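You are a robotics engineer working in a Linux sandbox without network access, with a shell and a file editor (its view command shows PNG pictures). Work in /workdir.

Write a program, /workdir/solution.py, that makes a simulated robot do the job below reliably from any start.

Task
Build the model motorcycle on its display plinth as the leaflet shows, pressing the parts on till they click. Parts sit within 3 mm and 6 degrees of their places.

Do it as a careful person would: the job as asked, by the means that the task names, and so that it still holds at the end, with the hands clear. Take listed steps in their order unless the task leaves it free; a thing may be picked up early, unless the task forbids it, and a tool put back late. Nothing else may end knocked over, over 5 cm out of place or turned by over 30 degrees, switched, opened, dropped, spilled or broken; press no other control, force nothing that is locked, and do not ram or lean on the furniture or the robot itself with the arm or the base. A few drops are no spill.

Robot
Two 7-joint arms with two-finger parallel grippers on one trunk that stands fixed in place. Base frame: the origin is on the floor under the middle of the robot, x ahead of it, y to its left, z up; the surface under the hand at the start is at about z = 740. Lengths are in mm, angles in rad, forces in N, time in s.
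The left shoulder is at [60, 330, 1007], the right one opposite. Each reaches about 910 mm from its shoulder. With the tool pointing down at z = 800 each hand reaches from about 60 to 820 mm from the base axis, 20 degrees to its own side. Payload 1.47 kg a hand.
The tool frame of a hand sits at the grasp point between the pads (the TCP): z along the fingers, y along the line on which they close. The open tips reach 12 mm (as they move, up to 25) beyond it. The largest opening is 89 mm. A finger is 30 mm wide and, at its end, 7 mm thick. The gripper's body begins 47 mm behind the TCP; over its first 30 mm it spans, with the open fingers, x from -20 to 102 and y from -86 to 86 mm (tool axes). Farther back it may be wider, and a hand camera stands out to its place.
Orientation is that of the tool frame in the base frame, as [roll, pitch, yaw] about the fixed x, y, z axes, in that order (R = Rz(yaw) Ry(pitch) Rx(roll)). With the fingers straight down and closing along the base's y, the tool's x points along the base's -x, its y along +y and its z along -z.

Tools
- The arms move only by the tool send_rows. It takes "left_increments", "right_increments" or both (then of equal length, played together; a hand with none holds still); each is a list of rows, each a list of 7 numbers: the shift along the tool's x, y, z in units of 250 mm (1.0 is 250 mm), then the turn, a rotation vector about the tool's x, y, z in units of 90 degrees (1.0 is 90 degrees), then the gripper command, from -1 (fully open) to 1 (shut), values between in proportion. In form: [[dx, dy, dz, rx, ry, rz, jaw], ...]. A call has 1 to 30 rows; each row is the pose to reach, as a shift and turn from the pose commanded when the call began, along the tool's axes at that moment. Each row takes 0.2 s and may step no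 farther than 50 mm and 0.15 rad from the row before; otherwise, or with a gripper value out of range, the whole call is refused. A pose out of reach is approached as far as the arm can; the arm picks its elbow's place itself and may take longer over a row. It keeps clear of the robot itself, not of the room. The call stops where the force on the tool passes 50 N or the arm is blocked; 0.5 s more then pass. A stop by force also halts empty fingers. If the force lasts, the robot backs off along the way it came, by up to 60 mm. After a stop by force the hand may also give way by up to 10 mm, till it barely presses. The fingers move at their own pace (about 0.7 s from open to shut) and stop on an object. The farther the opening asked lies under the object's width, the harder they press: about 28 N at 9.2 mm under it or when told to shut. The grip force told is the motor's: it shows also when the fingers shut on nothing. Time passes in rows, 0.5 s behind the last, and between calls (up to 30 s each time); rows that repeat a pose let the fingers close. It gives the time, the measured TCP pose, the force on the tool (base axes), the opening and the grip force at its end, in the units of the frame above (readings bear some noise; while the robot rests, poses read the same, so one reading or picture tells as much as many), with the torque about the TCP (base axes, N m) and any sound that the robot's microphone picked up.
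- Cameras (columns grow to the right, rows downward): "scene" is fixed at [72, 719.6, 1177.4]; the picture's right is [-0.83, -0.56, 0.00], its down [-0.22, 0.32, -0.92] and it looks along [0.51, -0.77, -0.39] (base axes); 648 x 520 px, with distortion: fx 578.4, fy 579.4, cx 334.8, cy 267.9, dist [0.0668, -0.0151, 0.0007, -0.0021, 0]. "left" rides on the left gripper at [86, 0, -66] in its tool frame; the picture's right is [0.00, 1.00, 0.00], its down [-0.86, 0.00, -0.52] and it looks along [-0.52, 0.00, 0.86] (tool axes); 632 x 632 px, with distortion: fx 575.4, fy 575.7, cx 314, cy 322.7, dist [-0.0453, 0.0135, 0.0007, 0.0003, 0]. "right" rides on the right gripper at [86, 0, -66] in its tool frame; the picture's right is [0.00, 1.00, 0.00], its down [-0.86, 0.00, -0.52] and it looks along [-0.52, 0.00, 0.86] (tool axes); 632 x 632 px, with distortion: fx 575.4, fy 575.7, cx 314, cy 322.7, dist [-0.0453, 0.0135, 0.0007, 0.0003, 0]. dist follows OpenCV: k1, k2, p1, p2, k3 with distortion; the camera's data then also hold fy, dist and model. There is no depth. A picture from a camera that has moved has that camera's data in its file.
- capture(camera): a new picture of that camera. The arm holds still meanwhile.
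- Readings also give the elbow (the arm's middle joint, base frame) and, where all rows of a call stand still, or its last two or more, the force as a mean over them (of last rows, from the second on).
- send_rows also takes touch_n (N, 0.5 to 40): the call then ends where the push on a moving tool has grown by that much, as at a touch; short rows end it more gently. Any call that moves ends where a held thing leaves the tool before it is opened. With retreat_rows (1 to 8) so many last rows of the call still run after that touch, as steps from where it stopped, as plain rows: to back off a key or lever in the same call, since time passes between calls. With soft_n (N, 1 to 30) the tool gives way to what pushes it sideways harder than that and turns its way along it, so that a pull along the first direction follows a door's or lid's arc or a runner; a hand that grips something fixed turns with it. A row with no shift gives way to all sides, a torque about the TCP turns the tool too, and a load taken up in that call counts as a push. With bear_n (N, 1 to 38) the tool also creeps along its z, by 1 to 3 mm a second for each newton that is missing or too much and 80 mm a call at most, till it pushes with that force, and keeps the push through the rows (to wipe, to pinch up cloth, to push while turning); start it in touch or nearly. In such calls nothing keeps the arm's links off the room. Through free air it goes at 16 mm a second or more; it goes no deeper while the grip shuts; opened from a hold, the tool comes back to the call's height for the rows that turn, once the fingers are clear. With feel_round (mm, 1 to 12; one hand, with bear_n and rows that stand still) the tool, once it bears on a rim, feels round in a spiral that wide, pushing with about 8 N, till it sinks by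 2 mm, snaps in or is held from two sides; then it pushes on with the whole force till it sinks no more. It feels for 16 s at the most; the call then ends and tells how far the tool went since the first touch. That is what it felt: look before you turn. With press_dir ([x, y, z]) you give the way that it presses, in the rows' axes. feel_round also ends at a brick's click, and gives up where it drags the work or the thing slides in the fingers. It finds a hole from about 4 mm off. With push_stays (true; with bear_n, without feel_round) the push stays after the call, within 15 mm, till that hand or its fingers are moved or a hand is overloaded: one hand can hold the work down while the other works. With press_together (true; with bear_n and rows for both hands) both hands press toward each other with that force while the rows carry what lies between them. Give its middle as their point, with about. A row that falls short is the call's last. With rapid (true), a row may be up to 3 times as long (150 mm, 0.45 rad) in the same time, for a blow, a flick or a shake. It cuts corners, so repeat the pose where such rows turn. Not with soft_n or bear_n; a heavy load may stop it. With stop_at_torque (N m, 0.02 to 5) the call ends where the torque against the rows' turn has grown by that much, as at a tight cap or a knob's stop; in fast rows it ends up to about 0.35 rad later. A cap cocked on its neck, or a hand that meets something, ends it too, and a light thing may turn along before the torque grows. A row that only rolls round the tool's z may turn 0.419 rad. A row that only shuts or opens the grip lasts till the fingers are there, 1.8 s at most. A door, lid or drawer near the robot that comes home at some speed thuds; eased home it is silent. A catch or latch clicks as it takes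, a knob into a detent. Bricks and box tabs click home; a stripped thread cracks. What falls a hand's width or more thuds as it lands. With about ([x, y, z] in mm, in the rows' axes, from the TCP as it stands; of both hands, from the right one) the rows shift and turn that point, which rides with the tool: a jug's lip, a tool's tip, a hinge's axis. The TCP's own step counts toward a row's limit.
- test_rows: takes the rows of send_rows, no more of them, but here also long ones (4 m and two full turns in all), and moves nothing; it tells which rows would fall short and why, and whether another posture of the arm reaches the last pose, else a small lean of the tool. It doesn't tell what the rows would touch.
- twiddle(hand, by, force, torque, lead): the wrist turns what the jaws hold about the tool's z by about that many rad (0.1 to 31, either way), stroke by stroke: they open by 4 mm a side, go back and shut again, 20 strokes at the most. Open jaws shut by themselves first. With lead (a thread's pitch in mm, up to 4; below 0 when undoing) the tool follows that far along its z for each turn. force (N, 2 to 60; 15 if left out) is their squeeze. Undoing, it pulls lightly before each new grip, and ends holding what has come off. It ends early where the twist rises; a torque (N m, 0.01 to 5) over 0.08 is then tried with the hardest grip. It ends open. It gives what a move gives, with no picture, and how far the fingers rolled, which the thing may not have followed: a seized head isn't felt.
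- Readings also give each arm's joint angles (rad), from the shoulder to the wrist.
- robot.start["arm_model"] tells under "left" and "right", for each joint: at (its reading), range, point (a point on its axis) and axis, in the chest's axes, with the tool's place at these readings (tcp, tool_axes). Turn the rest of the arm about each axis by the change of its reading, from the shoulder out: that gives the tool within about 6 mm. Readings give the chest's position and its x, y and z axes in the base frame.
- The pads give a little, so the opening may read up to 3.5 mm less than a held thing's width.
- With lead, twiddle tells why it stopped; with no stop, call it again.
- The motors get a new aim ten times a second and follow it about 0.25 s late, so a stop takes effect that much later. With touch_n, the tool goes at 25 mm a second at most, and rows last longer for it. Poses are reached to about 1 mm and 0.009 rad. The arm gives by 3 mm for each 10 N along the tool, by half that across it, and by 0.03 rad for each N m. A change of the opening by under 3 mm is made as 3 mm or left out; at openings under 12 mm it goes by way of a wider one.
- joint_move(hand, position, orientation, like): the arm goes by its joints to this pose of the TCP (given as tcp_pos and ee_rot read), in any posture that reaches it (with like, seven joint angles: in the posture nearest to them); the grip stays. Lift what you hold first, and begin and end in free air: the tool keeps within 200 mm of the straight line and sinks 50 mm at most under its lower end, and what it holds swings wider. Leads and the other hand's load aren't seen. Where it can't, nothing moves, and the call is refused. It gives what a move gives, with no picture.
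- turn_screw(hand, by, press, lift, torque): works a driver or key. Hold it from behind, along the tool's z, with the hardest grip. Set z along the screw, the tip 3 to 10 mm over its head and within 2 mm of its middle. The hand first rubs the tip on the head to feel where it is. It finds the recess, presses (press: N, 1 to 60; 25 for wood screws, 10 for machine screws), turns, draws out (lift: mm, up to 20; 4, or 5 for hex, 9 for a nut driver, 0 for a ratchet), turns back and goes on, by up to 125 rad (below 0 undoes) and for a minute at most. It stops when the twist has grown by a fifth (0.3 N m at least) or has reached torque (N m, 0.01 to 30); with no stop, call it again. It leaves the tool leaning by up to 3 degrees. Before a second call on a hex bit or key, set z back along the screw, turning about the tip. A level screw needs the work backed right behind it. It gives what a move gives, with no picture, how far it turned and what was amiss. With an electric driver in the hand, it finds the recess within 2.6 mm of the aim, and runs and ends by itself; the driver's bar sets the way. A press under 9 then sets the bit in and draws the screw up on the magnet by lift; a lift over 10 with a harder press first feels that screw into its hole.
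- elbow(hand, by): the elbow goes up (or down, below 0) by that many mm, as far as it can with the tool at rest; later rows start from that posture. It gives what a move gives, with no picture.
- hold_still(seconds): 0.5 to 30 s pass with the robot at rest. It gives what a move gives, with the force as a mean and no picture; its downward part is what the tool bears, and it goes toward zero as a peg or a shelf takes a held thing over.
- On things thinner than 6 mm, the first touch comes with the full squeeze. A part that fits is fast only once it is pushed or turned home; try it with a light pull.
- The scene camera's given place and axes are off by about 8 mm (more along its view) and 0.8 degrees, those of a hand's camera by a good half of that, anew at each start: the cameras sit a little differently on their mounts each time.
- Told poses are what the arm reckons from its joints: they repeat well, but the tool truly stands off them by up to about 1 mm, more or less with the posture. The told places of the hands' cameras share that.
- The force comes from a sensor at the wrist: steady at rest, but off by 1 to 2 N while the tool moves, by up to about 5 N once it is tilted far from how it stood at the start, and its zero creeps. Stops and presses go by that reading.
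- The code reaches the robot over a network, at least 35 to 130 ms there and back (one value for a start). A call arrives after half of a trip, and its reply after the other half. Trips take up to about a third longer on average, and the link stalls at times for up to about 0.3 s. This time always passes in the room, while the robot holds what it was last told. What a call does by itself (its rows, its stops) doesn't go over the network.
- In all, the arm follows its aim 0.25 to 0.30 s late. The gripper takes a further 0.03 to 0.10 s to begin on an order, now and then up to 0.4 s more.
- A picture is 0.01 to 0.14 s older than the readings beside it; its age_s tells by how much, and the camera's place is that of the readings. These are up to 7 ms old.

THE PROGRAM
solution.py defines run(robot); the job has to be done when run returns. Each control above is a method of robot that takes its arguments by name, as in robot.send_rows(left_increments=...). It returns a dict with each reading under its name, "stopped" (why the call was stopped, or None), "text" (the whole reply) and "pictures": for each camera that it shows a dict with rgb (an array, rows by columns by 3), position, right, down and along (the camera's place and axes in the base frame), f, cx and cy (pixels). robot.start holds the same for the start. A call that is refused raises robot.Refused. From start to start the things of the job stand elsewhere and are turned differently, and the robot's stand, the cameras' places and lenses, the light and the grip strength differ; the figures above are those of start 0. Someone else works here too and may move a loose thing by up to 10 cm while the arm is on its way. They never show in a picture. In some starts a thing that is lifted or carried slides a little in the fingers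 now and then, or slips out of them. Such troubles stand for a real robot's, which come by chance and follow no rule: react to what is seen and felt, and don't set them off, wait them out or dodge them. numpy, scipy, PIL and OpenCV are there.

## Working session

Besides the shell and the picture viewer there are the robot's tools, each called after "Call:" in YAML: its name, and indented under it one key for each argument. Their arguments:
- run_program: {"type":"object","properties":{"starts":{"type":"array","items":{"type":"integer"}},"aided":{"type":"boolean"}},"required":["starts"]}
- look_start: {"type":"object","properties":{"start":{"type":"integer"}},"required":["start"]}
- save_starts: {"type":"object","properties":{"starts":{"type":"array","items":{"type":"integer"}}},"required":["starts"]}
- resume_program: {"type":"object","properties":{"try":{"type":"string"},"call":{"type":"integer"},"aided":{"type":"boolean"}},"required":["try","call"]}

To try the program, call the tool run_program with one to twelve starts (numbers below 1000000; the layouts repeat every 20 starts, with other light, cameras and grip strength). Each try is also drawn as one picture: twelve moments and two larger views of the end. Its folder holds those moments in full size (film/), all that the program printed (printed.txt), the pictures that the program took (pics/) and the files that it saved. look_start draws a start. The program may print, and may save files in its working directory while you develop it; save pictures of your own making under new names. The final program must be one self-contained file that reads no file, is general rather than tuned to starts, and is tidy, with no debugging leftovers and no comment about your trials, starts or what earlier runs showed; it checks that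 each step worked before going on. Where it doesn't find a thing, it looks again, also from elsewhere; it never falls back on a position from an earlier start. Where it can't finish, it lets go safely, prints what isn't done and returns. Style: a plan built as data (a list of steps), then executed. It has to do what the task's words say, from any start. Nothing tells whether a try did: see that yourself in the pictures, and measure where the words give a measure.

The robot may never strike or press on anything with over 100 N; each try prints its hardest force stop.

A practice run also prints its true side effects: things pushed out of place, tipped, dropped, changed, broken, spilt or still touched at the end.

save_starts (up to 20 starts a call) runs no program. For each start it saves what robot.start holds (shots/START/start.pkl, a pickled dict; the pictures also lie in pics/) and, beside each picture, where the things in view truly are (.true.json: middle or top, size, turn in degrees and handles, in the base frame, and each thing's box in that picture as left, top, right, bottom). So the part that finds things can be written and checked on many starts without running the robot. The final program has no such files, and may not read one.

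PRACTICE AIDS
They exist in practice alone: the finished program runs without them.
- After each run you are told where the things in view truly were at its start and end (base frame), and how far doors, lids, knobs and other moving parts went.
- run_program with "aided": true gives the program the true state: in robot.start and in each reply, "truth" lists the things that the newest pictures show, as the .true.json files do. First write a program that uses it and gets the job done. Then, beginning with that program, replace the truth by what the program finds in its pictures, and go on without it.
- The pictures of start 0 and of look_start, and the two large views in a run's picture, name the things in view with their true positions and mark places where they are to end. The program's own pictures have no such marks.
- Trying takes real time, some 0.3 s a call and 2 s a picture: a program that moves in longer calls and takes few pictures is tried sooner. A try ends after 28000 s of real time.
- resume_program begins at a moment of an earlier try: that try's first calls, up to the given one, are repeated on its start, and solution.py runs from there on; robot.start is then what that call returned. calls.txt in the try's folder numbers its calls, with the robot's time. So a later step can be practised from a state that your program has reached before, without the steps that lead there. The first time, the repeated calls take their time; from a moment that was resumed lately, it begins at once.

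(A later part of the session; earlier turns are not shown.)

```bash
cd /workdir; wc -l src/*.py; cat src/a_geom.py src/b_models.py
```

```text
  290 src/a_geom.py
  111 src/b_models.py
   89 src/c_view.py
  212 src/d_hand.py
  236 src/e_scene.py
   90 src/f_plan.py
  212 src/g_job.py
  452 src/h_job.py
 1692 total
import re
from collections import Counter, namedtuple
from contextlib import suppress
from functools import lru_cache
from itertools import product

import cv2
import numpy as np
from scipy.spatial import ConvexHull
from scipy.spatial.transform import Rotation

# ---------------------------------------------------------------- poses (4 x 4, mm)

X, Y, Z = np.eye(3)


def pose(R=np.eye(3), p=(0, 0, 0)):
    T = np.eye(4)
    T[:3, :3], T[:3, 3] = R, p
    return T


def shift(x, y=None, z=None):
    return pose(p=x if y is None else (x, y, z))


def turn(axis, degrees):
    return pose(Rotation.from_rotvec(np.asarray(axis, float) * np.radians(degrees)).as_matrix())


def inv(T):
    return pose(T[:3, :3].T, -T[:3, :3].T @ T[:3, 3])


def apply(T, points):
    return np.asarray(points, float) @ T[:3, :3].T + T[:3, 3]


def from_twist(v):
    return pose(Rotation.from_rotvec(v[3:]).as_matrix(), v[:3])


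def to_twist(T):
    return np.r_[T[:3, 3], Rotation.from_matrix(T[:3, :3]).as_rotvec()]


def apart(A, B):
    """Distance (mm) and angle (degrees) between two poses."""
    v = to_twist(inv(A) @ B)
    return np.linalg.norm(v[:3]), np.degrees(np.linalg.norm(v[3:]))


def near(A, B, distance, degrees):
    return bool(np.all(np.less(apart(A, B), (distance, degrees))))


def line(A, B, step=40, extra=0):
    """Evenly spaced poses from A (left out) to B: z swings the short way, the rest (and extra degrees) is a roll about it."""
    axis = np.cross(A[:3, 2], B[:3, 2])
    swing = np.degrees(np.arctan2(np.linalg.norm(axis), A[:3, 2] @ B[:3, 2]))
    roll = np.degrees(to_twist(inv(turn(unit(axis), swing) @ A) @ B)[5]) + extra
    n = int(np.ceil(max(1, apart(A, B)[0] / step, np.hypot(swing, roll) / 8)))
    return [pose((turn(unit(axis), t * swing) @ A @ turn(Z, t * roll))[:3, :3], (A + t * (B - A))[:3, 3])
            for t in np.linspace(0, 1, n + 1)[1:]]


def about(point, T):
    return shift(point) @ T @ inv(shift(point))


def slant(T):
    """How far (degrees) the z axis is from pointing straight down."""
    return np.degrees(np.arccos(np.clip(-T[..., 2, 2], -1, 1)))


def unit(v):
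    v = np.asarray(v, float)
    return v / np.maximum(np.linalg.norm(v, axis=-1, keepdims=True), 1e-12)


def facing(z, x=None):
    """A frame with the given z axis, its x axis as near as can be to the given one."""
    z = unit(z)
    if x is None or np.linalg.norm(np.cross(z, x)) < 1e-3:
        x = X if abs(z[0]) < 0.9 else Y
    y = unit(np.cross(z, x))
    return pose(np.c_[np.cross(y, z), y, z])


DOWN = facing(-Z, -X)


# ---------------------------------------------------------------- solids: lists of (paint, corners of a convex body)

def hull(paint, points):
    return [(paint, np.array(points, float))]


def outline(x0, x1, y0, y1, r):
    """Corners of a rectangle that is rounded with radius r."""
    if not r:
        return [(x0, y0), (x1, y0), (x1, y1), (x0, y1)]
    centres = [(x1 - r, y1 - r), (x0 + r, y1 - r), (x0 + r, y0 + r), (x1 - r, y0 + r)]
    return [(x + r * np.cos(a), y + r * np.sin(a)) for k, (x, y) in enumerate(centres)
            for a in np.radians(90 * k + np.array([0, 30, 60, 90]))]


def box(paint, x0, x1, y0, y1, z0, z1, r=0):
    return hull(paint, [(x, y, z) for x, y in outline(x0, x1, y0, y1, r) for z in (z0, z1)])


def slab(paint, x0, x1, half, z0, z1, r=0):
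    return box(paint, x0, x1, -half, half, z0, z1, r)


def cushion(paint, x0, x1, half, z0, z1, r, top, foot):
    """A slab whose upper and lower edges are rounded as well."""
    levels = [(z0, foot), (z0 + 0.3 * foot, 0.3 * foot), (z0 + foot, 0)]
    levels += [(z1 - top * (1 - np.sin(a)), top * (1 - np.cos(a))) for a in np.radians([0, 30, 60, 90])]
    return hull(paint, [(x, y, z) for z, d in levels
                        for x, y in outline(x0 + d, x1 - d, d - half, half - d, max(r - d, 0.3))])


def lathe(paint, base, axis, profile, n=16):
    """A round body; profile lists (distance along the axis, radius)."""
    w = unit(axis)
    u = unit(np.cross(w, Y if abs(w[1]) < 0.9 else Z))
    a = np.arange(n) * 2 * np.pi / n
    ring = np.outer(np.cos(a), u) + np.outer(np.sin(a), np.cross(w, u))
    return hull(paint, np.vstack([np.asarray(base) + h * w + r * ring for h, r in profile]))


def tube(paint, r, *path):
    path = np.array(path, float)
    return [s for a, b in zip(path, path[1:])
            for s in lathe(paint, a, b - a, [(0, r), (np.linalg.norm(b - a), r)], 12)]


def peg(paint, base, r, h, axis=Z):
    return lathe(paint, base, axis, [(0, r), (h - 1.1 * r, r), (h, 0.45 * r)], 12)


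def disc(paint, z0, z1, r):
    return lathe(paint, (0, 0, 0), Z, [(z0, r), (z1, r)], 24)


def hole(x, y, z, r):
    return lathe('hole', (x, y, z), Z, [(-0.02, r), (0.02, r)], 12)


def prism(paint, y0, y1, *section):
    return hull(paint, [(x, y, z) for x, z in section for y in (y0, y1)])


def arch(paint, x, z, first, last, section, n):
    """A mudguard round the axis at x, z between two angles; section lists (half width, radius)."""
    a = np.radians(np.linspace(first, last, n + 1))
    return [s for ends in zip(a, a[1:]) for s in
            hull(paint, [(x + r * np.cos(t), k * y, z + r * np.sin(t)) for t in ends for y, r in section for k in (1, -1)])]


def moved(solids, T):
    return [(paint, apply(T, points)) for paint, points in solids]


def pair(solids):
    return solids + [(paint, points * [1, -1, 1]) for paint, points in solids]


def ends(solids):
    return solids + [(paint, points * [-1, 1, 1]) for paint, points in solids]


class Shape:
    """A rigid union of convex solids, with points along the edges that a camera may see."""

    def __init__(self, solids):
        self.paints = [paint for paint, _ in solids]
        self.corners = [points for _, points in solids]
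        self.planes, rows, first = [], [], 0
        for k, points in enumerate(self.corners):
            exact = ConvexHull(points)
            self.planes.append(np.unique(np.round(exact.equations, 4), axis=0))
            for f, (corners, others) in enumerate(zip(exact.simplices, exact.neighbors)):
                for c, g in enumerate(others):
                    n, m = exact.equations[f, :3], exact.equations[g, :3]
                    if g > f and n @ m < 0.9999:
                        i, j = np.delete(corners, c)
                        rows.append((k, first + i, first + j, *n, *m))
            first += len(points)
        rows = np.array(rows)
        self.vertices = V = np.vstack(self.corners)
        self.centres = np.array([(c.min(0) + c.max(0)) / 2 for c in self.corners])
        self.radii = np.array([np.linalg.norm(c - m, axis=1).max() for c, m in zip(self.corners, self.centres)])
        self.low, self.high = V.min(0), V.max(0)
        self.middle = (self.low + self.high) / 2
        self.radius = np.linalg.norm(V - self.middle, axis=1).max()
        i, j = rows[:, 1].astype(int), rows[:, 2].astype(int)
        length = np.linalg.norm(V[j] - V[i], axis=1)
        count = np.ceil(length / max(0.8, self.radius / 200)).astype(int)
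        edge = np.repeat(np.arange(len(rows)), count)
        t = (np.concatenate([np.arange(c) for c in count]) + 0.5) / count[edge]
        points = V[i[edge]] + t[:, None] * (V[j] - V[i])[edge]
        solid = rows[edge, 0].astype(int)
        keep = np.ones(len(points), bool)
        paints = np.array(self.paints)[solid]
        for k, planes in enumerate(self.planes):
            near = np.nonzero((np.linalg.norm(points - self.centres[k], axis=1) < self.radii[k] + 1) & (solid != k))[0]
            depth = (points[near] @ planes[:, :3].T + planes[:, 3]).max(1)
            keep[near[depth < np.where(paints[near] == self.paints[k], 0.1, -0.2)]] = False
        edge = edge[keep]
        self.points, self.paint, self.solid = points[keep], paints[keep], solid[keep]
        self.blend = i[edge], j[edge], t[keep]  #dev
        self.cloud = np.vstack([V, self.points])
        self.cloud = self.cloud[np.unique(np.round(self.cloud / 2), axis=0, return_index=True)[1]]
        self.step = (length / count)[edge]
        self.tangent = unit(V[j] - V[i])[edge]
        self.face, self.other_face = rows[edge, 3:6], rows[edge, 6:9]
        self.crease = (self.face * self.other_face).sum(1) < 0.45

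    def hides(self, eye, points):
        """Which points lie behind this shape as seen from the eye (all in the shape's frame)."""
        hidden = np.zeros(len(points), bool)
        rays = points - eye
        reach = np.linalg.norm(rays, axis=1)
        rays = rays / reach[:, None]
        to = self.centres - eye
        along = rays @ to.T
        close = ((to ** 2).sum(1) - along ** 2 < self.radii ** 2) & (along - self.radii < reach[:, None])
        for k in np.nonzero(close.any(0))[0]:
            some = np.nonzero(close[:, k] & ~hidden)[0]
            planes = self.planes[k]
            a = planes[:, :3] @ eye + planes[:, 3] + 0.15
            b = points[some] @ planes[:, :3].T + planes[:, 3] + 0.15
            t = a / np.where(np.abs(a - b) < 1e-9, 1e-9, a - b)
            enter = np.where(a > 0, np.where(b < 0, t, 2), 0).max(1)
            leave = np.where((a <= 0) & (b > 0), t, 1).min(1)
            hidden[some[enter < leave]] = True
        return hidden

    def clearance(self, points, within=30):
        """Roughly how far each point (in the shape's frame) lies outside the shape; below 0 inside."""
        gap = np.full(len(points), float(within))
        close = np.linalg.norm(points[:, None] - self.centres, axis=2) < self.radii + within
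        for k in np.nonzero(close.any(0))[0]:
            some, planes = np.nonzero(close[:, k])[0], self.planes[k]
            gap[some] = np.minimum(gap[some], (points[some] @ planes[:, :3].T + planes[:, 3]).max(1))
        return gap

    def rests(self, twins):
        """The turns in which the shape can lie on a flat top; twins are those that leave it the same."""
        outer = ConvexHull(self.vertices)
        volumes = [ConvexHull(corners).volume for corners in self.corners]
        spokes = self.vertices[outer.vertices] - np.average([corners.mean(0) for corners in self.corners], 0, volumes)
        downs = []
        for down in sorted(outer.equations[:, :3], key=lambda down: (spokes @ down).max()):
            rocked = unit(apply(facing(down), [(0.1 * np.cos(a), 0.1 * np.sin(a), 1) for a in np.arange(12) * np.pi / 6]))
            if ((spokes @ down).max() < (spokes @ rocked.T).max(0).min() + 0.15
                    and all(twin[:3, :3] @ down @ other < 0.97 for other in downs for twin in twins)):
                downs.append(down)
        return [DOWN @ inv(facing(down)) for down in downs]

    def depths(self, frame, axis):
        """Where lines along the frame's y, through a square grid over its z and x, enter and leave the shape."""
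        near, far = np.full((2, len(axis), len(axis)), [[[999]], [[-999]]], np.float32)
        for planes, corners in zip(self.planes, self.corners):
            x, _, z = apply(inv(frame), corners).T
            cells = np.ix_((axis >= z.min()) & (axis <= z.max()), (axis >= x.min()) & (axis <= x.max()))
            a, b, c, d = (planes @ frame).T
            b = np.where(np.abs(b) < 1e-6, 1e-6, b)
            y = -(a * axis[cells[1]][..., None] + c * axis[cells[0]][..., None] + d) / b
            enter, leave = y[..., b < 0].max(-1), y[..., b > 0].min(-1)
            near[cells] = np.minimum(near[cells], np.where(enter < leave, enter, 999))
            far[cells] = np.maximum(far[cells], np.where(enter < leave, leave, -999))
        return near, far


def gap(some, others, within=15):
    """The least distance between two lists of (shape, pose); below 0 where they overlap."""
    least = within
    for a, A in some:
        for b, B in others:
            if np.linalg.norm(apply(A, a.middle) - apply(B, b.middle)) < a.radius + b.radius + within:
                for body, points in ((a, apply(inv(A) @ B, b.cloud)), (b, apply(inv(B) @ A, a.cloud))):
                    points = points[((points > body.low - within) & (points < body.high + within)).all(1)]
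                    if len(points):
                        least = min(least, body.clearance(points, within).min())
    return least


# ---------------------------------------------------------------- the kit (x to the motorcycle's front, z up)

def chock(paint, x, z, half):
    ramp = prism(paint, -half - 4, half + 4, (16, 0), (37, 0), (37, 11.5), (34, 11.5))
    wall = hull(paint, [(u, half + y, w) for u in (-19, 19) for y, w in ((0, 0), (4, 0), (4, 21), (2, 21), (0, 15.3))])
    return moved(ends(ramp) + pair(wall), shift(x, 0, z))


def wheel(tread, shoulder, half, axle):
    tyre = [(-half, 46.9), (-shoulder, 51.85), (-tread, 53.6), (tread, 53.6), (shoulder, 51.85), (half, 46.9)]
    return moved(lathe('rubber', (0, 0, 0), Y, tyre, 48) + tube('chrome', 2.2, (0, -axle, 0), (0, axle, 0)), shift(0, 0, 53.2))


def rounded(paint, rim, levels):
    """A body that is symmetric in y: its rim (x, half width), scaled and shifted at each level."""
    return hull(paint, [(x * long + ahead, side * y * wide, z) for z, long, wide, ahead in levels
                        for side in (1, -1) for x, y in rim])


TABLE = box('table', -900, 900, -500, 500, -40, -6)
BOARD = box('wood', -440, 440, -250, 100, -6, 0)
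PLINTH = (slab('walnut', -204.5, 204.5, 51.4, 0, 16, 1.5) + box('brass', -34, 34, -48, -39.1, 16, 16.4)
          + slab('black', -62, -33, 32, 16, 36) + slab('black', 16, 46, 32, 16, 36)
          + peg('chrome', (-40, 0, 36), 3, 13.6) + peg('chrome', (24, 0, 36), 3, 13.6)
          + chock('black', -136, 16, 15.4) + chock('black', 136, 16, 12.4))
STANDS = [
    moved(chock('stand', 0, 0, 15.4), shift(-320, 60, 0)),
    moved(chock('stand', 0, 0, 12.4), shift(320, 60, 0)),
    moved(slab('stand', -78.85, -68.85, 5, 0, 8) + slab('stand', 62.15, 72.15, 5, 0, 30), shift(338.15, -85, 0)),
    moved(slab('stand', -55.2, -45.2, 5, 0, 107) + slab('stand', 5.8, 15.8, 14, 0, 10)
          + tube('stand', 2.2, (10.8, -23, 12), (10.8, 23, 12)), shift(350.2, -13, 0)),
    moved(slab('stand', -4.7, 4.8, 13.9, 0, 8) + pair(box('stand', -27.8, -16, 52.2, 58, 0, 27.9)), shift(384.7, -180, 0)),
    moved(slab('stand', -9, 10.3, 5, 0, 8), shift(269.5, -185, 0)),
]
LEAFLET = moved(prism('paper', -420, 420, (130, -6), (310, 330), (450, 330), (450, -6)), turn(Z, 90))

WIDE_WHEEL = wheel(8.2, 11.8, 14.55, 24)
NARROW_WHEEL = wheel(5.2, 8.8, 11.6, 22)
FRAME = (slab('black', -40.2, 75.8, 21, 0, 4) + hole(-10.2, 0, 4, 3.1) + hole(53.8, 0, 4, 3.1)
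         + box('black', -38.2, 15.8, -42, -20.9, 0, 4, 2.5)
         + peg('black', (-30.2, -28.8, 4), 2, 6) + peg('black', (7.8, -28.8, 4), 2, 6)
         + slab('black', -52.2, -27.2, 23.5, 66, 70, 2.5) + lathe('black', (-33.2, 0, 70), Z, [(0, 5), (2, 5)])
         + peg('black', (-33.2, 0, 72), 2, 5.8)
         + slab('black', 101.9, 113.7, 7, 87, 94, 1.5) + peg('black', (107.8, 0, 94), 2, 6)
         + pair(box('black', 41.8, 77.8, 20.9, 36, 0.7, 4, 4.5) + peg('black', (-47.2, 9, 70), 2, 6)
                + tube('black', 2.3, (-37.2, 21.5, 3), (-37.2, 21.5, 66.5))
                + tube('black', 2.3, (-50.05, 21.5, 67.25), (-97.75, 21.5, 40.2))
                + tube('black', 2.3, (-36.7, 21.5, 2.3), (-97.1, 21.5, 33))
                + box('black', -113.7, -98.7, 19.3, 22.8, 36.3, 41) + box('black', -113.7, -109.3, 19.3, 22.8, 26.3, 37)
                + box('black', -103.1, -98.7, 19.3, 22.8, 26.3, 37)
                + tube('black', 2.4, (74.1, 18, 3.5), (81.7, 17.1, 15.8), (106.7, 5, 87))))
ENGINE = (slab('alloy', -44.8, 43, 18, 0, 9.6, 1.5) + cushion('alloy', -44.8, -9.2, 18, 7, 33.2, 3.5, 3, 1)
          + lathe('alloy', (17.05, 0, 18), Y, [(-18, 19.2), (-15, 21.9), (15, 21.9), (18, 19.2)], 24)
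          + moved(ends(moved(lathe('alloy', (0, 0, 0), Z, [(-14, 12.6), (0, 12.6)], 24) + peg('alloy', (0, 0, 0), 3, 12.4),
                             shift(14.5, 0, 38.5) @ turn(Y, 22.5))), shift(17.05, 0, 0))
          + hull('chrome', np.vstack([lathe('chrome', (x, 0, 18.3), Y, [(17, r), (21.5, r), (24, r - 2)])[0][1]
                                      for x, r in ((-27.4, 10.9), (16.05, 9.2))]))
          + lathe('chrome', (17.05, 0, 20.7), Y, [(-17, 10.9), (-21, 9.6), (-22, 8)])
          + box('chrome', -38.2, -15.4, -20.5, -17, 11.4, 28.7))
ENGINE = [(paint, np.maximum(points, (-99, -99, 0))) for paint, points in ENGINE]
CYLINDER = (disc('black', 0, 32, 9.8) + hole(0, 0, 0, 3.4) + disc('alloy', 2.35, 3.35, 12.2) + disc('alloy', 31.6, 32.6, 13.9)
            + [s for k in range(1, 11) for s in disc('fins', 2.35 + 2.66 * k, 3.35 + 2.66 * k, 12.2 if k < 7 else 13.9)]
            + lathe('chrome', (0, 0, 0), Z, [(32.6, 12.5), (35.9, 12.1), (37.9, 10.8), (39.4, 8)], 24))
EXHAUST = (box('black', -23.6, 26, -4.05, 11.8, 0, 6.5, 1.5) + hole(-17.8, 7.7, 6.5, 2.1) + hole(20.2, 7.7, 6.5, 2.1)
           + tube('chrome', 4.65, (-97.3, -0.4, 11.9), (-7.7, -0.4, 11.9)) + tube('chrome', 4.65, (-85.75, -0.4, 21.4), (-7.8, -0.4, 21.4))
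           + tube('chrome', 2.8, (-9, -0.4, 11.9), (80, -0.3, 12.5), (88.7, 0.2, 17.6), (93.8, 2.7, 45.9), (82.9, 16.9, 60.15))
           + tube('chrome', 2.8, (-9, -0.4, 21.4), (2.1, 0.2, 20.8), (8.1, -0.2, 24.65), (12.2, 2.3, 50.2), (18.2, 17.8, 62.4)))
BACKBONE = (slab('black', -79.85, -44, 9, 15.1, 18.7, 1.5) + slab('black', -79.85, -67, 9, 8, 15.1, 1.5)
            + peg('black', (-74.85, 0, 18.7), 2, 6) + peg('black', (-56.85, 0, 18.7), 2, 6)
            + tube('black', 2.7, (-43.8, 0, 17.6), (-30.9, 0, 33.5), (62, 0, 34.8))
            + slab('black', -22.85, 45.15, 7, 32, 38, 2) + peg('black', (-10.85, 0, 38), 2, 6) + peg('black', (35.15, 0, 38), 2, 6)
            + slab('black', 60.15, 74.15, 7, 30, 37, 1.5) + tube('black', 4.9, (75.2, 0, 39.6), (64.6, 0, 59.35))
            + slab('black', 57.15, 71.15, 7, 59, 65, 2.5) + peg('black', (64.15, 0, 65), 2, 6))
FENDER = (arch('blue', -1.3, -7.3, 31.8, 173.7, [(18, 50.9), (17.2, 55.2), (14.2, 57.7), (5, 59.6)], 14)
          + slab('blue', 45.65, 63.65, 14, 29, 35, 1.5) + slab('blue', -9.35, 24.65, 8, 44, 54)
          + peg('blue', (-3.35, 0, 54), 2, 6) + peg('blue', (18.65, 0, 54), 2, 6)
          + moved(cushion('red', -5.8, 5.8, 8.7, -3, 7.65, 2, 2, 0.5), shift(-53.8, 0, 18.2) @ turn(Y, -65))
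          + pair(hole(57.65, 9, 35, 2.1) + box('black', -35.35, 24.65, 26.3, 49, 0, 3, 2) + box('black', -9, -2.4, 19.7, 28, 0, 3)
                 + peg('black', (-21.35, 40, 3), 2, 6) + peg('black', (10.65, 40, 3), 2, 6)
                 + tube('chrome', 1.5, (-33, 22.3, 35.2), (31, 22.3, 35.2))
                 + tube('chrome', 1.4, (-27.7, 22.3, 35.2), (-27.7, 27.7, 24), (-27.7, 27.7, 3))
                 + tube('chrome', 1.4, (18.8, 22.3, 35.2), (18.8, 27.7, 24), (18.8, 27.7, 3))))
SADDLE = rounded('leather', [(-28.4, 5), (-27.55, 13.8), (-22.9, 21.5), (-17.4, 24.7), (-9, 25.05), (-1, 24.2), (7, 20.6),
                             (22.6, 11), (26.45, 6.9), (27.8, 2)],
                 [(0, 1, 1, 0), (7, 1, 1, 0), (10, 0.95, 0.95, 0), (12.3, 0.8, 0.8, 0)]) + hole(2, 0, 0, 2.2) + hole(20, 0, 0, 2.2)
TANK = (rounded('blue', [(-40.9, 5), (-39.2, 8.4), (-33.5, 13.6), (-26, 17.7), (-17, 21.9), (-6, 26), (6, 26.9), (17.5, 27),
                         (27, 24.5), (35.9, 19.9), (40, 11.2), (41, 3)],
                [(0, 1.03, 1.01, 0), (7, 1, 1, 0), (13.6, 0.937, 0.972, 2.2), (20.5, 0.782, 0.837, 3.9), (24, 0.605, 0.644, 7),
                 (25.5, 0.3, 0.25, 9)])
        + cushion('chrome', -14, 27, 4.1, 21, 26.2, 1.5, 1.5, 0.3) + hole(-22.5, 0, 0, 2.2) + hole(23.5, 0, 0, 2.2)
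        + pair(lathe('chrome', (19.9, 14, 18), Z, [(0, 3.9), (8.7, 3.9), (9.7, 2.4)])))
FORK = (slab('chrome', -56.2, -36.2, 23, 107, 113, 4.5) + hole(-50.2, 0, 113, 2.2)
        + slab('chrome', -29.5, -21.4, 22, 77, 82, 2) + slab('chrome', -21.4, -2.2, 7, 77, 82, 1.5)
        + peg('chrome', (-17.2, 0, 82), 2, 6) + peg('chrome', (-7.2, 0, 82), 2, 6)
        + arch('blue', 10.8, 12, 39.5, 132.3, [(14.5, 51.8), (14, 54.9), (11.5, 57.2), (4, 58.7)], 9)
        + pair(peg('chrome', (-42.2, 9, 113), 2, 6) + tube('chrome', 2.9, (-41.3, 19, 107.4), (-12.7, 19, 56))
               + tube('alloy', 4.1, (-12.7, 19, 56), (6.9, 19, 20.6)) + box('alloy', 3.3, 18.3, 17.3, 20.8, 14.3, 19)
               + box('alloy', 3.3, 7.7, 17.3, 20.8, 4.3, 15) + box('alloy', 13.9, 18.3, 17.3, 20.8, 4.3, 15)))
HANDLEBAR = (slab('black', -4.9, 5.5, 13.9, 8, 14, 1.5) + tube('chrome', 2, (0, -19, 21.8), (0, 19, 21.8))
             + pair(hole(0.4, 9, 14, 2.1) + tube('chrome', 1.6, (0, 3.2, 14), (0, 3.2, 22))
                    + tube('chrome', 2, (0, 19, 21.8), (-10.8, 40.4, 31.1), (-15.9, 46.7, 31.1))
                    + tube('black', 3.2, (-15.9, 46.7, 31.1), (-26.9, 62, 31.1))
                    + tube('chrome', 0.9, (-10, 40.5, 32), (-6.8, 43.8, 46.3))
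                    + lathe('chrome', (-7.3, 45, 51.2), X, [(-0.8, 5.3), (0.8, 5.3)])))
LAMP = (slab('chrome', -8.7, 10, 6, 8, 14, 1.5)
        + lathe('chrome', (0, 0, 27.85), X, [(-12.8, 1), (-10.5, 6), (-7, 9.9), (1, 13.2), (9.7, 14), (11.9, 10.9), (13.5, 5)], 24))
PANNIER = (slab('leather', -28.1, 28.1, 9.5, 0, 28, 4.4) + cushion('leather', -28.4, 28.4, 10.2, 27.9, 38.2, 5, 8, 0.3)
           + ends(hole(16, 0, 0, 2.2) + pair(box('strap', 11.8, 16.15, 9, 9.9, 12.1, 32.2) + box('chrome', 11.1, 16.9, 9, 10.4, 17.2, 21.25))))
PAD = cushion('leather', -24, 24, 16, 0, 12, 8, 5.4, 0.6) + ends(hole(11, 0, 0, 2.2))
```

```bash
cd /workdir; cat src/c_view.py src/d_hand.py
```

```text
# ---------------------------------------------------------------- pictures

class View:
    """One picture with its lens."""

    def __init__(self, picture):
        self.rgb = np.asarray(picture['rgb'])[..., :3]
        self.smooth = cv2.GaussianBlur(self.rgb.astype(np.float32), (0, 0), 0.7)
        self.f = np.array([picture['f'], picture.get('fy', picture['f'])])
        self.centre = np.array([picture['cx'], picture['cy']])
        self.dist = np.array(picture.get('dist', np.zeros(5)), float)
        u, _, v = np.linalg.svd(np.array([picture['right'], picture['down'], picture['along']], float).T)
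        self.told = pose(u @ v, picture['position'])
        self.size = np.array(self.rgb.shape[1::-1])

    def project(self, points):
        """Pixels of points given in the camera's frame."""
        x, y = np.clip(points[..., :2] / np.maximum(points[..., 2:], 1), -1.5, 1.5).reshape(-1, 2).T
        k1, k2, p1, p2, k3 = self.dist
        r = x * x + y * y
        g = 1 + r * (k1 + r * (k2 + r * k3))
        u = x * g + 2 * p1 * x * y + p2 * (r + 2 * x * x)
        v = y * g + p1 * (r + 2 * y * y) + 2 * p2 * x * y
        return (np.c_[u, v] * self.f + self.centre).reshape(points.shape[:-1] + (2,))

    def inside(self, pixels, margin=3):
        return ((pixels > margin) & (pixels < self.size - 1 - margin)).all(-1)

    def edges(self, shape, T, others, spacing=3.0, margin=3):
        """Visible edge points of a shape at pose T (camera frame); others are (shape, pose) that may hide them.

        Returns their indices in the shape, their pixels, the outward normals in the picture and the
        change of each pixel along its normal for a shift of the point (camera frame)."""
        rays = inv(T)[:3, 3] - shape.points
        front, other = (rays * shape.face).sum(1), (rays * shape.other_face).sum(1)
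        pick = np.nonzero(((front > 0) != (other > 0)) | (shape.crease & (front > 0)))[0]
        points = apply(T, shape.points[pick])
        pixels = self.project(points)
        along = self.project(points + 0.1 * shape.tangent[pick] @ T[:3, :3].T) - pixels
        run = np.cumsum(np.linalg.norm(along, axis=1) * 10 * shape.step[pick]) // spacing
        keep = np.nonzero((np.diff(run, prepend=-1) > 0) & self.inside(pixels, margin) & (points[:, 2] > 20))[0]
        for body, B in others:
            if len(keep):
                keep = keep[~body.hides(inv(B)[:3, 3], apply(inv(B), points[keep]))]
        pick, points, pixels = pick[keep], points[keep], pixels[keep]
        normal = unit(along[keep, ::-1] * [1, -1])
        slope = np.c_[normal * self.f, -(normal * self.f * points[:, :2]).sum(1) / points[:, 2]] / points[:, 2:]
        outward = np.where((slope * ((shape.face + shape.other_face)[pick] @ T[:3, :3].T)).sum(1) < 0, -1, 1)[:, None]
        blurred = (np.abs(slope @ T[:3, 2]) < 1.4) | (np.abs(unit(points) @ T[:3, 2]) > 0.8)
        keep = ~(blurred & shape.crease[pick] & (shape.paint[pick] == 'fins'))
        return pick[keep], pixels[keep], (normal * outward)[keep], (slope * outward)[keep]

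    def steps(self, pixels, normal, reach):
        """The colour steps along each normal, within reach pixels: their offsets and strengths (0 to 1)."""
        offsets = np.arange(-reach - 2, reach + 3, dtype=np.float32)
        line = pixels[:, None] + offsets[:, None] * normal[:, None]
        colour = sum(cv2.remap(self.smooth, (line + k * normal[:, None, ::-1] * [1, -1]).astype(np.float32), None,
                               cv2.INTER_LINEAR, borderMode=cv2.BORDER_REPLICATE) for k in (-1.5, 0, 1.5)) / 3
        rise = np.linalg.norm(colour[:, 2:] - colour[:, :-2], axis=2)
        before, peak, after = rise[:, :-2], rise[:, 1:-1], rise[:, 2:]
        contrast = peak / (colour[:, 2:-2].mean(2) + 40)
        strength = np.where((peak > before) & (peak >= after), contrast ** 2 / (contrast ** 2 + 0.2 ** 2), 0)
        where = offsets[2:-2] + 0.5 * (before - after) / np.minimum(before - 2 * peak + after, -1e-3)
        best = np.argsort(-strength, axis=1)[:, :4]
        return np.take_along_axis(where, best, 1).clip(-reach - 1, reach + 1), np.take_along_axis(strength, best, 1)

    def ridges(self, slack):
        """For eight directions of the normal: how clearly (0 to 1) such an edge passes within slack pixels of each pixel."""
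        gx, gy = (cv2.Sobel(self.smooth, cv2.CV_32F, *order) / 4 for order in ((1, 0), (0, 1)))
        angle = np.arctan2(2 * (gx * gy).sum(2), (gx * gx - gy * gy).sum(2))
        contrast = (gx * gx + gy * gy).sum(2) / (self.smooth.mean(2) + 40) ** 2
        strength = contrast / (contrast + 0.25 ** 2)
        maps = [strength * (0.5 + 0.5 * np.cos(angle - k * np.pi / 4)) ** 5 for k in range(8)]
        disc = cv2.getStructuringElement(cv2.MORPH_ELLIPSE, (2 * round(slack) + 1,) * 2)
        maps = np.array([cv2.GaussianBlur(cv2.dilate(m, disc), (0, 0), 1 + slack / 2) for m in maps])
        return (1.3 * (maps - 0.8 * maps.mean(0))).clip(0, 1)


def direction(normal):
    return np.round(np.arctan2(normal[:, 1], normal[:, 0]) * 8 / np.pi).astype(int) % 8


def match(where, strength, expected, spread):
    """Softly assign each edge point to the colour steps near its expected offset: (offset, weight)."""
    like = strength * np.exp(-0.5 * ((where - expected[:, None]) / spread) ** 2)
    total = like.sum(1)
    return (like * where).sum(1) / (total + 1e-9), total / (total + 0.25)


# ---------------------------------------------------------------- the hands

OPEN = 88.9
FINGER = (slab('hand', -15.3, 15.3, 3.6, -39, 0) + box('hand', -8, 8, 3, 10, -43, -6.5)
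          + box('hand', -14.5, 14.5, -1.6, 15.5, -51, -36) + tube('hand', 8, (-12, 22.4, -58), (12, 22.4, -58)))
FINGER, FINGER_SHADOW = (Shape(moved([(paint, p + margin * np.sign(p - p.mean(0))) for paint, p in FINGER], shift(0, 3.6, 0)))
                         for margin in (0, 0.8))
KNUCKLE = Shape(hull('hand', [(x, y, z) for x in (-7, 7) for y, z in ((0, -6), (54, 19), (41, 45), (0, 6))]))
PALM = Shape(hull('hand', [(a * x, b * 52, z) for x, z in ((22, -47), (33, -150)) for a in (1, -1) for b in (1, -1)])
             + slab('hand', -49, -28, 15, -117, -84) + tube('hand', 46, (0, 0, -150), (0, 0, -290))
             + prism('hand', -16, 16, (61, -84), (88, -62), (102, -84), (75, -103)) + tube('hand', 6, (30, 0, -120), (70, 0, -92)))


def tip(width):
    """How far the fingertips reach beyond the TCP at this opening."""
    return np.sqrt(55 ** 2 - (width / 2 - 9) ** 2) - 30


def gripper(T, width, finger=FINGER):
    """The gripper at the pose T as a list of (shape, pose), the fingers first."""
    sides = [T, T @ turn(Z, 180)]
    swing = turn(X, 40.15 - np.degrees(np.arcsin((width / 2 - 9) / 55)))
    return ([(finger, S @ shift(0, width / 2, tip(width))) for S in sides]
            + [(KNUCKLE, S @ shift(0, 35, -88) @ swing) for S in sides] + [(PALM, T)])


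class Trouble(Exception):
    """Something didn't go as it should."""


class Stuck(Exception):
    """The job can't go on."""


class Link:
    """The robot, with its latest readings and the sounds of the clips so far."""

    def __init__(self, robot):
        self.robot, self.reply, self.sounds = robot, robot.start, []

    def ask(self, name, **arguments):
        try:
            reply = getattr(self.robot, name)(**arguments)
        except self.robot.Refused as refusal:
            raise Trouble(f'{name} was refused: {refusal}') from refusal
        self.sounds += re.findall('snap|pop', str(reply.get('heard')))
        return reply

    def call(self, name, **arguments):
        """Moves the robot; returns why it was stopped, if it was."""
        self.reply = self.ask(name, **arguments)
        return self.reply['stopped']

    def clicks(self, since):
        """How many more clips have taken than sprung open after so many sounds."""
        return self.sounds[since:].count('snap') - self.sounds[since:].count('pop')


class Hand:
    """One arm. Its poses are those of the TCP in the board's frame."""

    def __init__(self, link, side):
        self.link, self.side, self.sign = link, side, 1 if side == 'left' else -1
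        self.other = None
        self.jaw, self.load, self.load_width = -1.0, None, 0
        self.site = self.mean_site = np.eye(4)      # the board in the base frame: as seen last, and on the whole
        start = link.robot.start
        self.told_mount = self.mount = inv(self.told) @ View(start['pictures'][side]).told     # the camera on the tool
        model = start['arm_model'][side]
        chest = pose(np.transpose(start['chest axes']), start['chest position'])
        self.pivots, self.axes = apply(chest, model['point']), unit(model['axis']) @ chest[:3, :3].T
        self.rest, self.limits = np.array(model['at']), np.array([*model['range'][:6], (-99, 99)])
        self.rest_tool = chest @ pose(Rotation.from_matrix(np.transpose(model['tool_axes'])).as_matrix(), model['tcp'])
        self.spin = np.sign(self.axes[6] @ self.rest_tool[:3, 2])

    def read(self, name):
        return np.array(self.link.reply[f'{self.side}_{name}'])

    @property
    def told(self):
        return pose(Rotation.from_euler('xyz', self.read('ee_rot')).as_matrix(), self.read('tcp_pos'))

    @property
    def tool(self):
        return inv(self.site) @ self.told

    @property
    def width(self):
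        return float(self.read('width'))

    @property
    def force(self):
        return self.read('wrist_force') @ self.site[:3, :3]

    @property
    def shoulder(self):
        return apply(inv(self.site), self.pivots[1])

    def bodies(self, T):
        """The gripper and what it holds, with the tool at T."""
        return gripper(T, self.width) + ([(self.load.shape, T @ self.load.pose)] if self.load else [])

    def view(self, picture=None):
        view = View(picture or self.link.ask('capture', camera=self.side)['pictures'][self.side])
        view.hand, view.width, view.told, view.error = self, self.width, view.told @ inv(self.told_mount), np.eye(4)
        view.other = inv(self.other.tool) @ self.tool, self.other.width
        return view

    def forward(self, joints):
        """The tool's pose (base frame) at these joint angles, and its Jacobian."""
        R, p, pivots, axes = np.eye(3), np.zeros(3), np.zeros((7, 3)), np.zeros((7, 3))
        for k, step in enumerate(Rotation.from_rotvec(self.axes * (joints - self.rest)[:, None]).as_matrix()):
            pivots[k], axes[k] = R @ self.pivots[k] + p, R @ self.axes[k]
            R = R @ step
            p = pivots[k] - R @ self.pivots[k]
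        T = pose(R, p) @ self.rest_tool
        return T, np.c_[np.cross(axes, T[:3, 3] - pivots) / 300, axes].T

    def follow(self, path, joints):
        """The joint angles at the end of a path, or None where it leaves the arm's reach. The last joint is taken to be endless."""
        for goal in path:
            goal = self.site @ goal
            for _ in range(12):
                T, J = self.forward(joints)
                miss = np.r_[(goal - T)[:3, 3] / 300, Rotation.from_matrix(goal[:3, :3] @ T[:3, :3].T).as_rotvec()]
                if np.abs(miss).max() < 0.005:
                    break
                ease = 1 - ((joints - self.limits.mean(1)) / np.ptp(self.limits, axis=1) * 2) ** 6 * 0.95
                step = ease * (J.T @ np.linalg.solve(J * ease @ J.T + 1e-3 * np.eye(6), miss))
                joints = np.clip(joints + step, self.limits[:, 0] + 0.05, self.limits[:, 1] - 0.05)
            else:
                return None
        return joints

    def strain(self, T, spare=10):
        """How awkward it is for the wrist to be at T; inf unless the arm gets there and back with some to spare."""
        T = shift(spare * unit((T[:3, 3] - self.shoulder) * [1, 1, 0])) @ T
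        beyond = [T, T @ shift(0, 0, -40 - 3 * spare), shift(0, 0, 45 + 5 * spare) @ T]
        joints = self.follow(line(inv(self.site) @ self.rest_tool, T, 60)[::2] + beyond, self.rest)
        roll = np.inf if joints is None else np.arccos(np.cos(joints[6]))
        return 100 * max(0, roll - 1.6) if roll < np.pi - 0.02 * spare else np.inf

    def reaches(self, T, spare=10):
        return self.strain(T, spare) < np.inf

    def can_go(self, path):
        """Asks the robot whether the arm would get along a path."""
        rows = self.rows(path[::-1 - len(path) // 30][::-1])
        with suppress(Trouble):
            return 'fall short' not in self.link.ask('test_rows', **rows)['text']
        return False

    def rows(self, path):
        back = inv(self.tool)
        rows = [[*map(float, to_twist(back @ T) / np.repeat([250, np.pi / 2], 3)), self.jaw] for T in path]
        return {f'{self.side}_increments': rows}

    def send(self, path, **options):
        """Runs through the poses; returns why it was stopped, if it was."""
        for k in range(0, len(path), 19):
            lead = line(self.tool, path[k], 49)
            if len(lead) > 2:
                return 'the arm fell short'
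            stopped = self.link.call('send_rows', **self.rows(lead + path[k + 1:k + 19]), **options)
            self.check_load()
            if stopped:
                return stopped
        return None

    def unwind(self, T):
        """Rises, and goes to T by the joints, into the plainest posture."""
        self.go(shift(0, 0, max(0, 330 - self.tool[2, 3])) @ self.tool)
        like = self.follow(line(inv(self.site) @ self.rest_tool, T), self.rest)
        like = self.rest if like is None else np.r_[like[:6], np.angle(np.exp(1j * like[6]))]
        T = self.site @ T
        self.link.call('joint_move', hand=self.side, position=T[:3, 3].tolist(), like=like.tolist(),
                       orientation=Rotation.from_matrix(T[:3, :3]).as_euler('xyz').tolist())
        self.check_load()

    def check_load(self):
        if self.load and self.width < max(self.load_width - 2.5, 1.2):
            self.link.call('send_rows', **self.rows([self.tool] * 2))
            self.load_width = self.width
            if self.width < 1.2:
                part = self.let_go()
                part.known = False
                raise Trouble(f'the {part.name} slipped out of the fingers')

    def go(self, goal, step=40, **options):
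        return self.send(line(self.tool, goal, step), **options)

    def set_jaw(self, width):
        self.jaw = float(np.clip(1 - 2 * width / OPEN, -1, 1))

    def spread(self, width):
        self.set_jaw(width)
        for _ in range(3):
            self.send([self.tool] * 2)
            if self.width > width - 3.5 if width else self.read('finger_force') > 15:
                return

    def take(self, part):
        part.pose, part.hand, part.base = inv(self.tool) @ part.place, self, None
        self.load, self.load_width = part, self.width

    def let_go(self):
        part, self.load = self.load, None
        if part.hand is self:
            part.pose, part.hand = part.place, None
        return part
```

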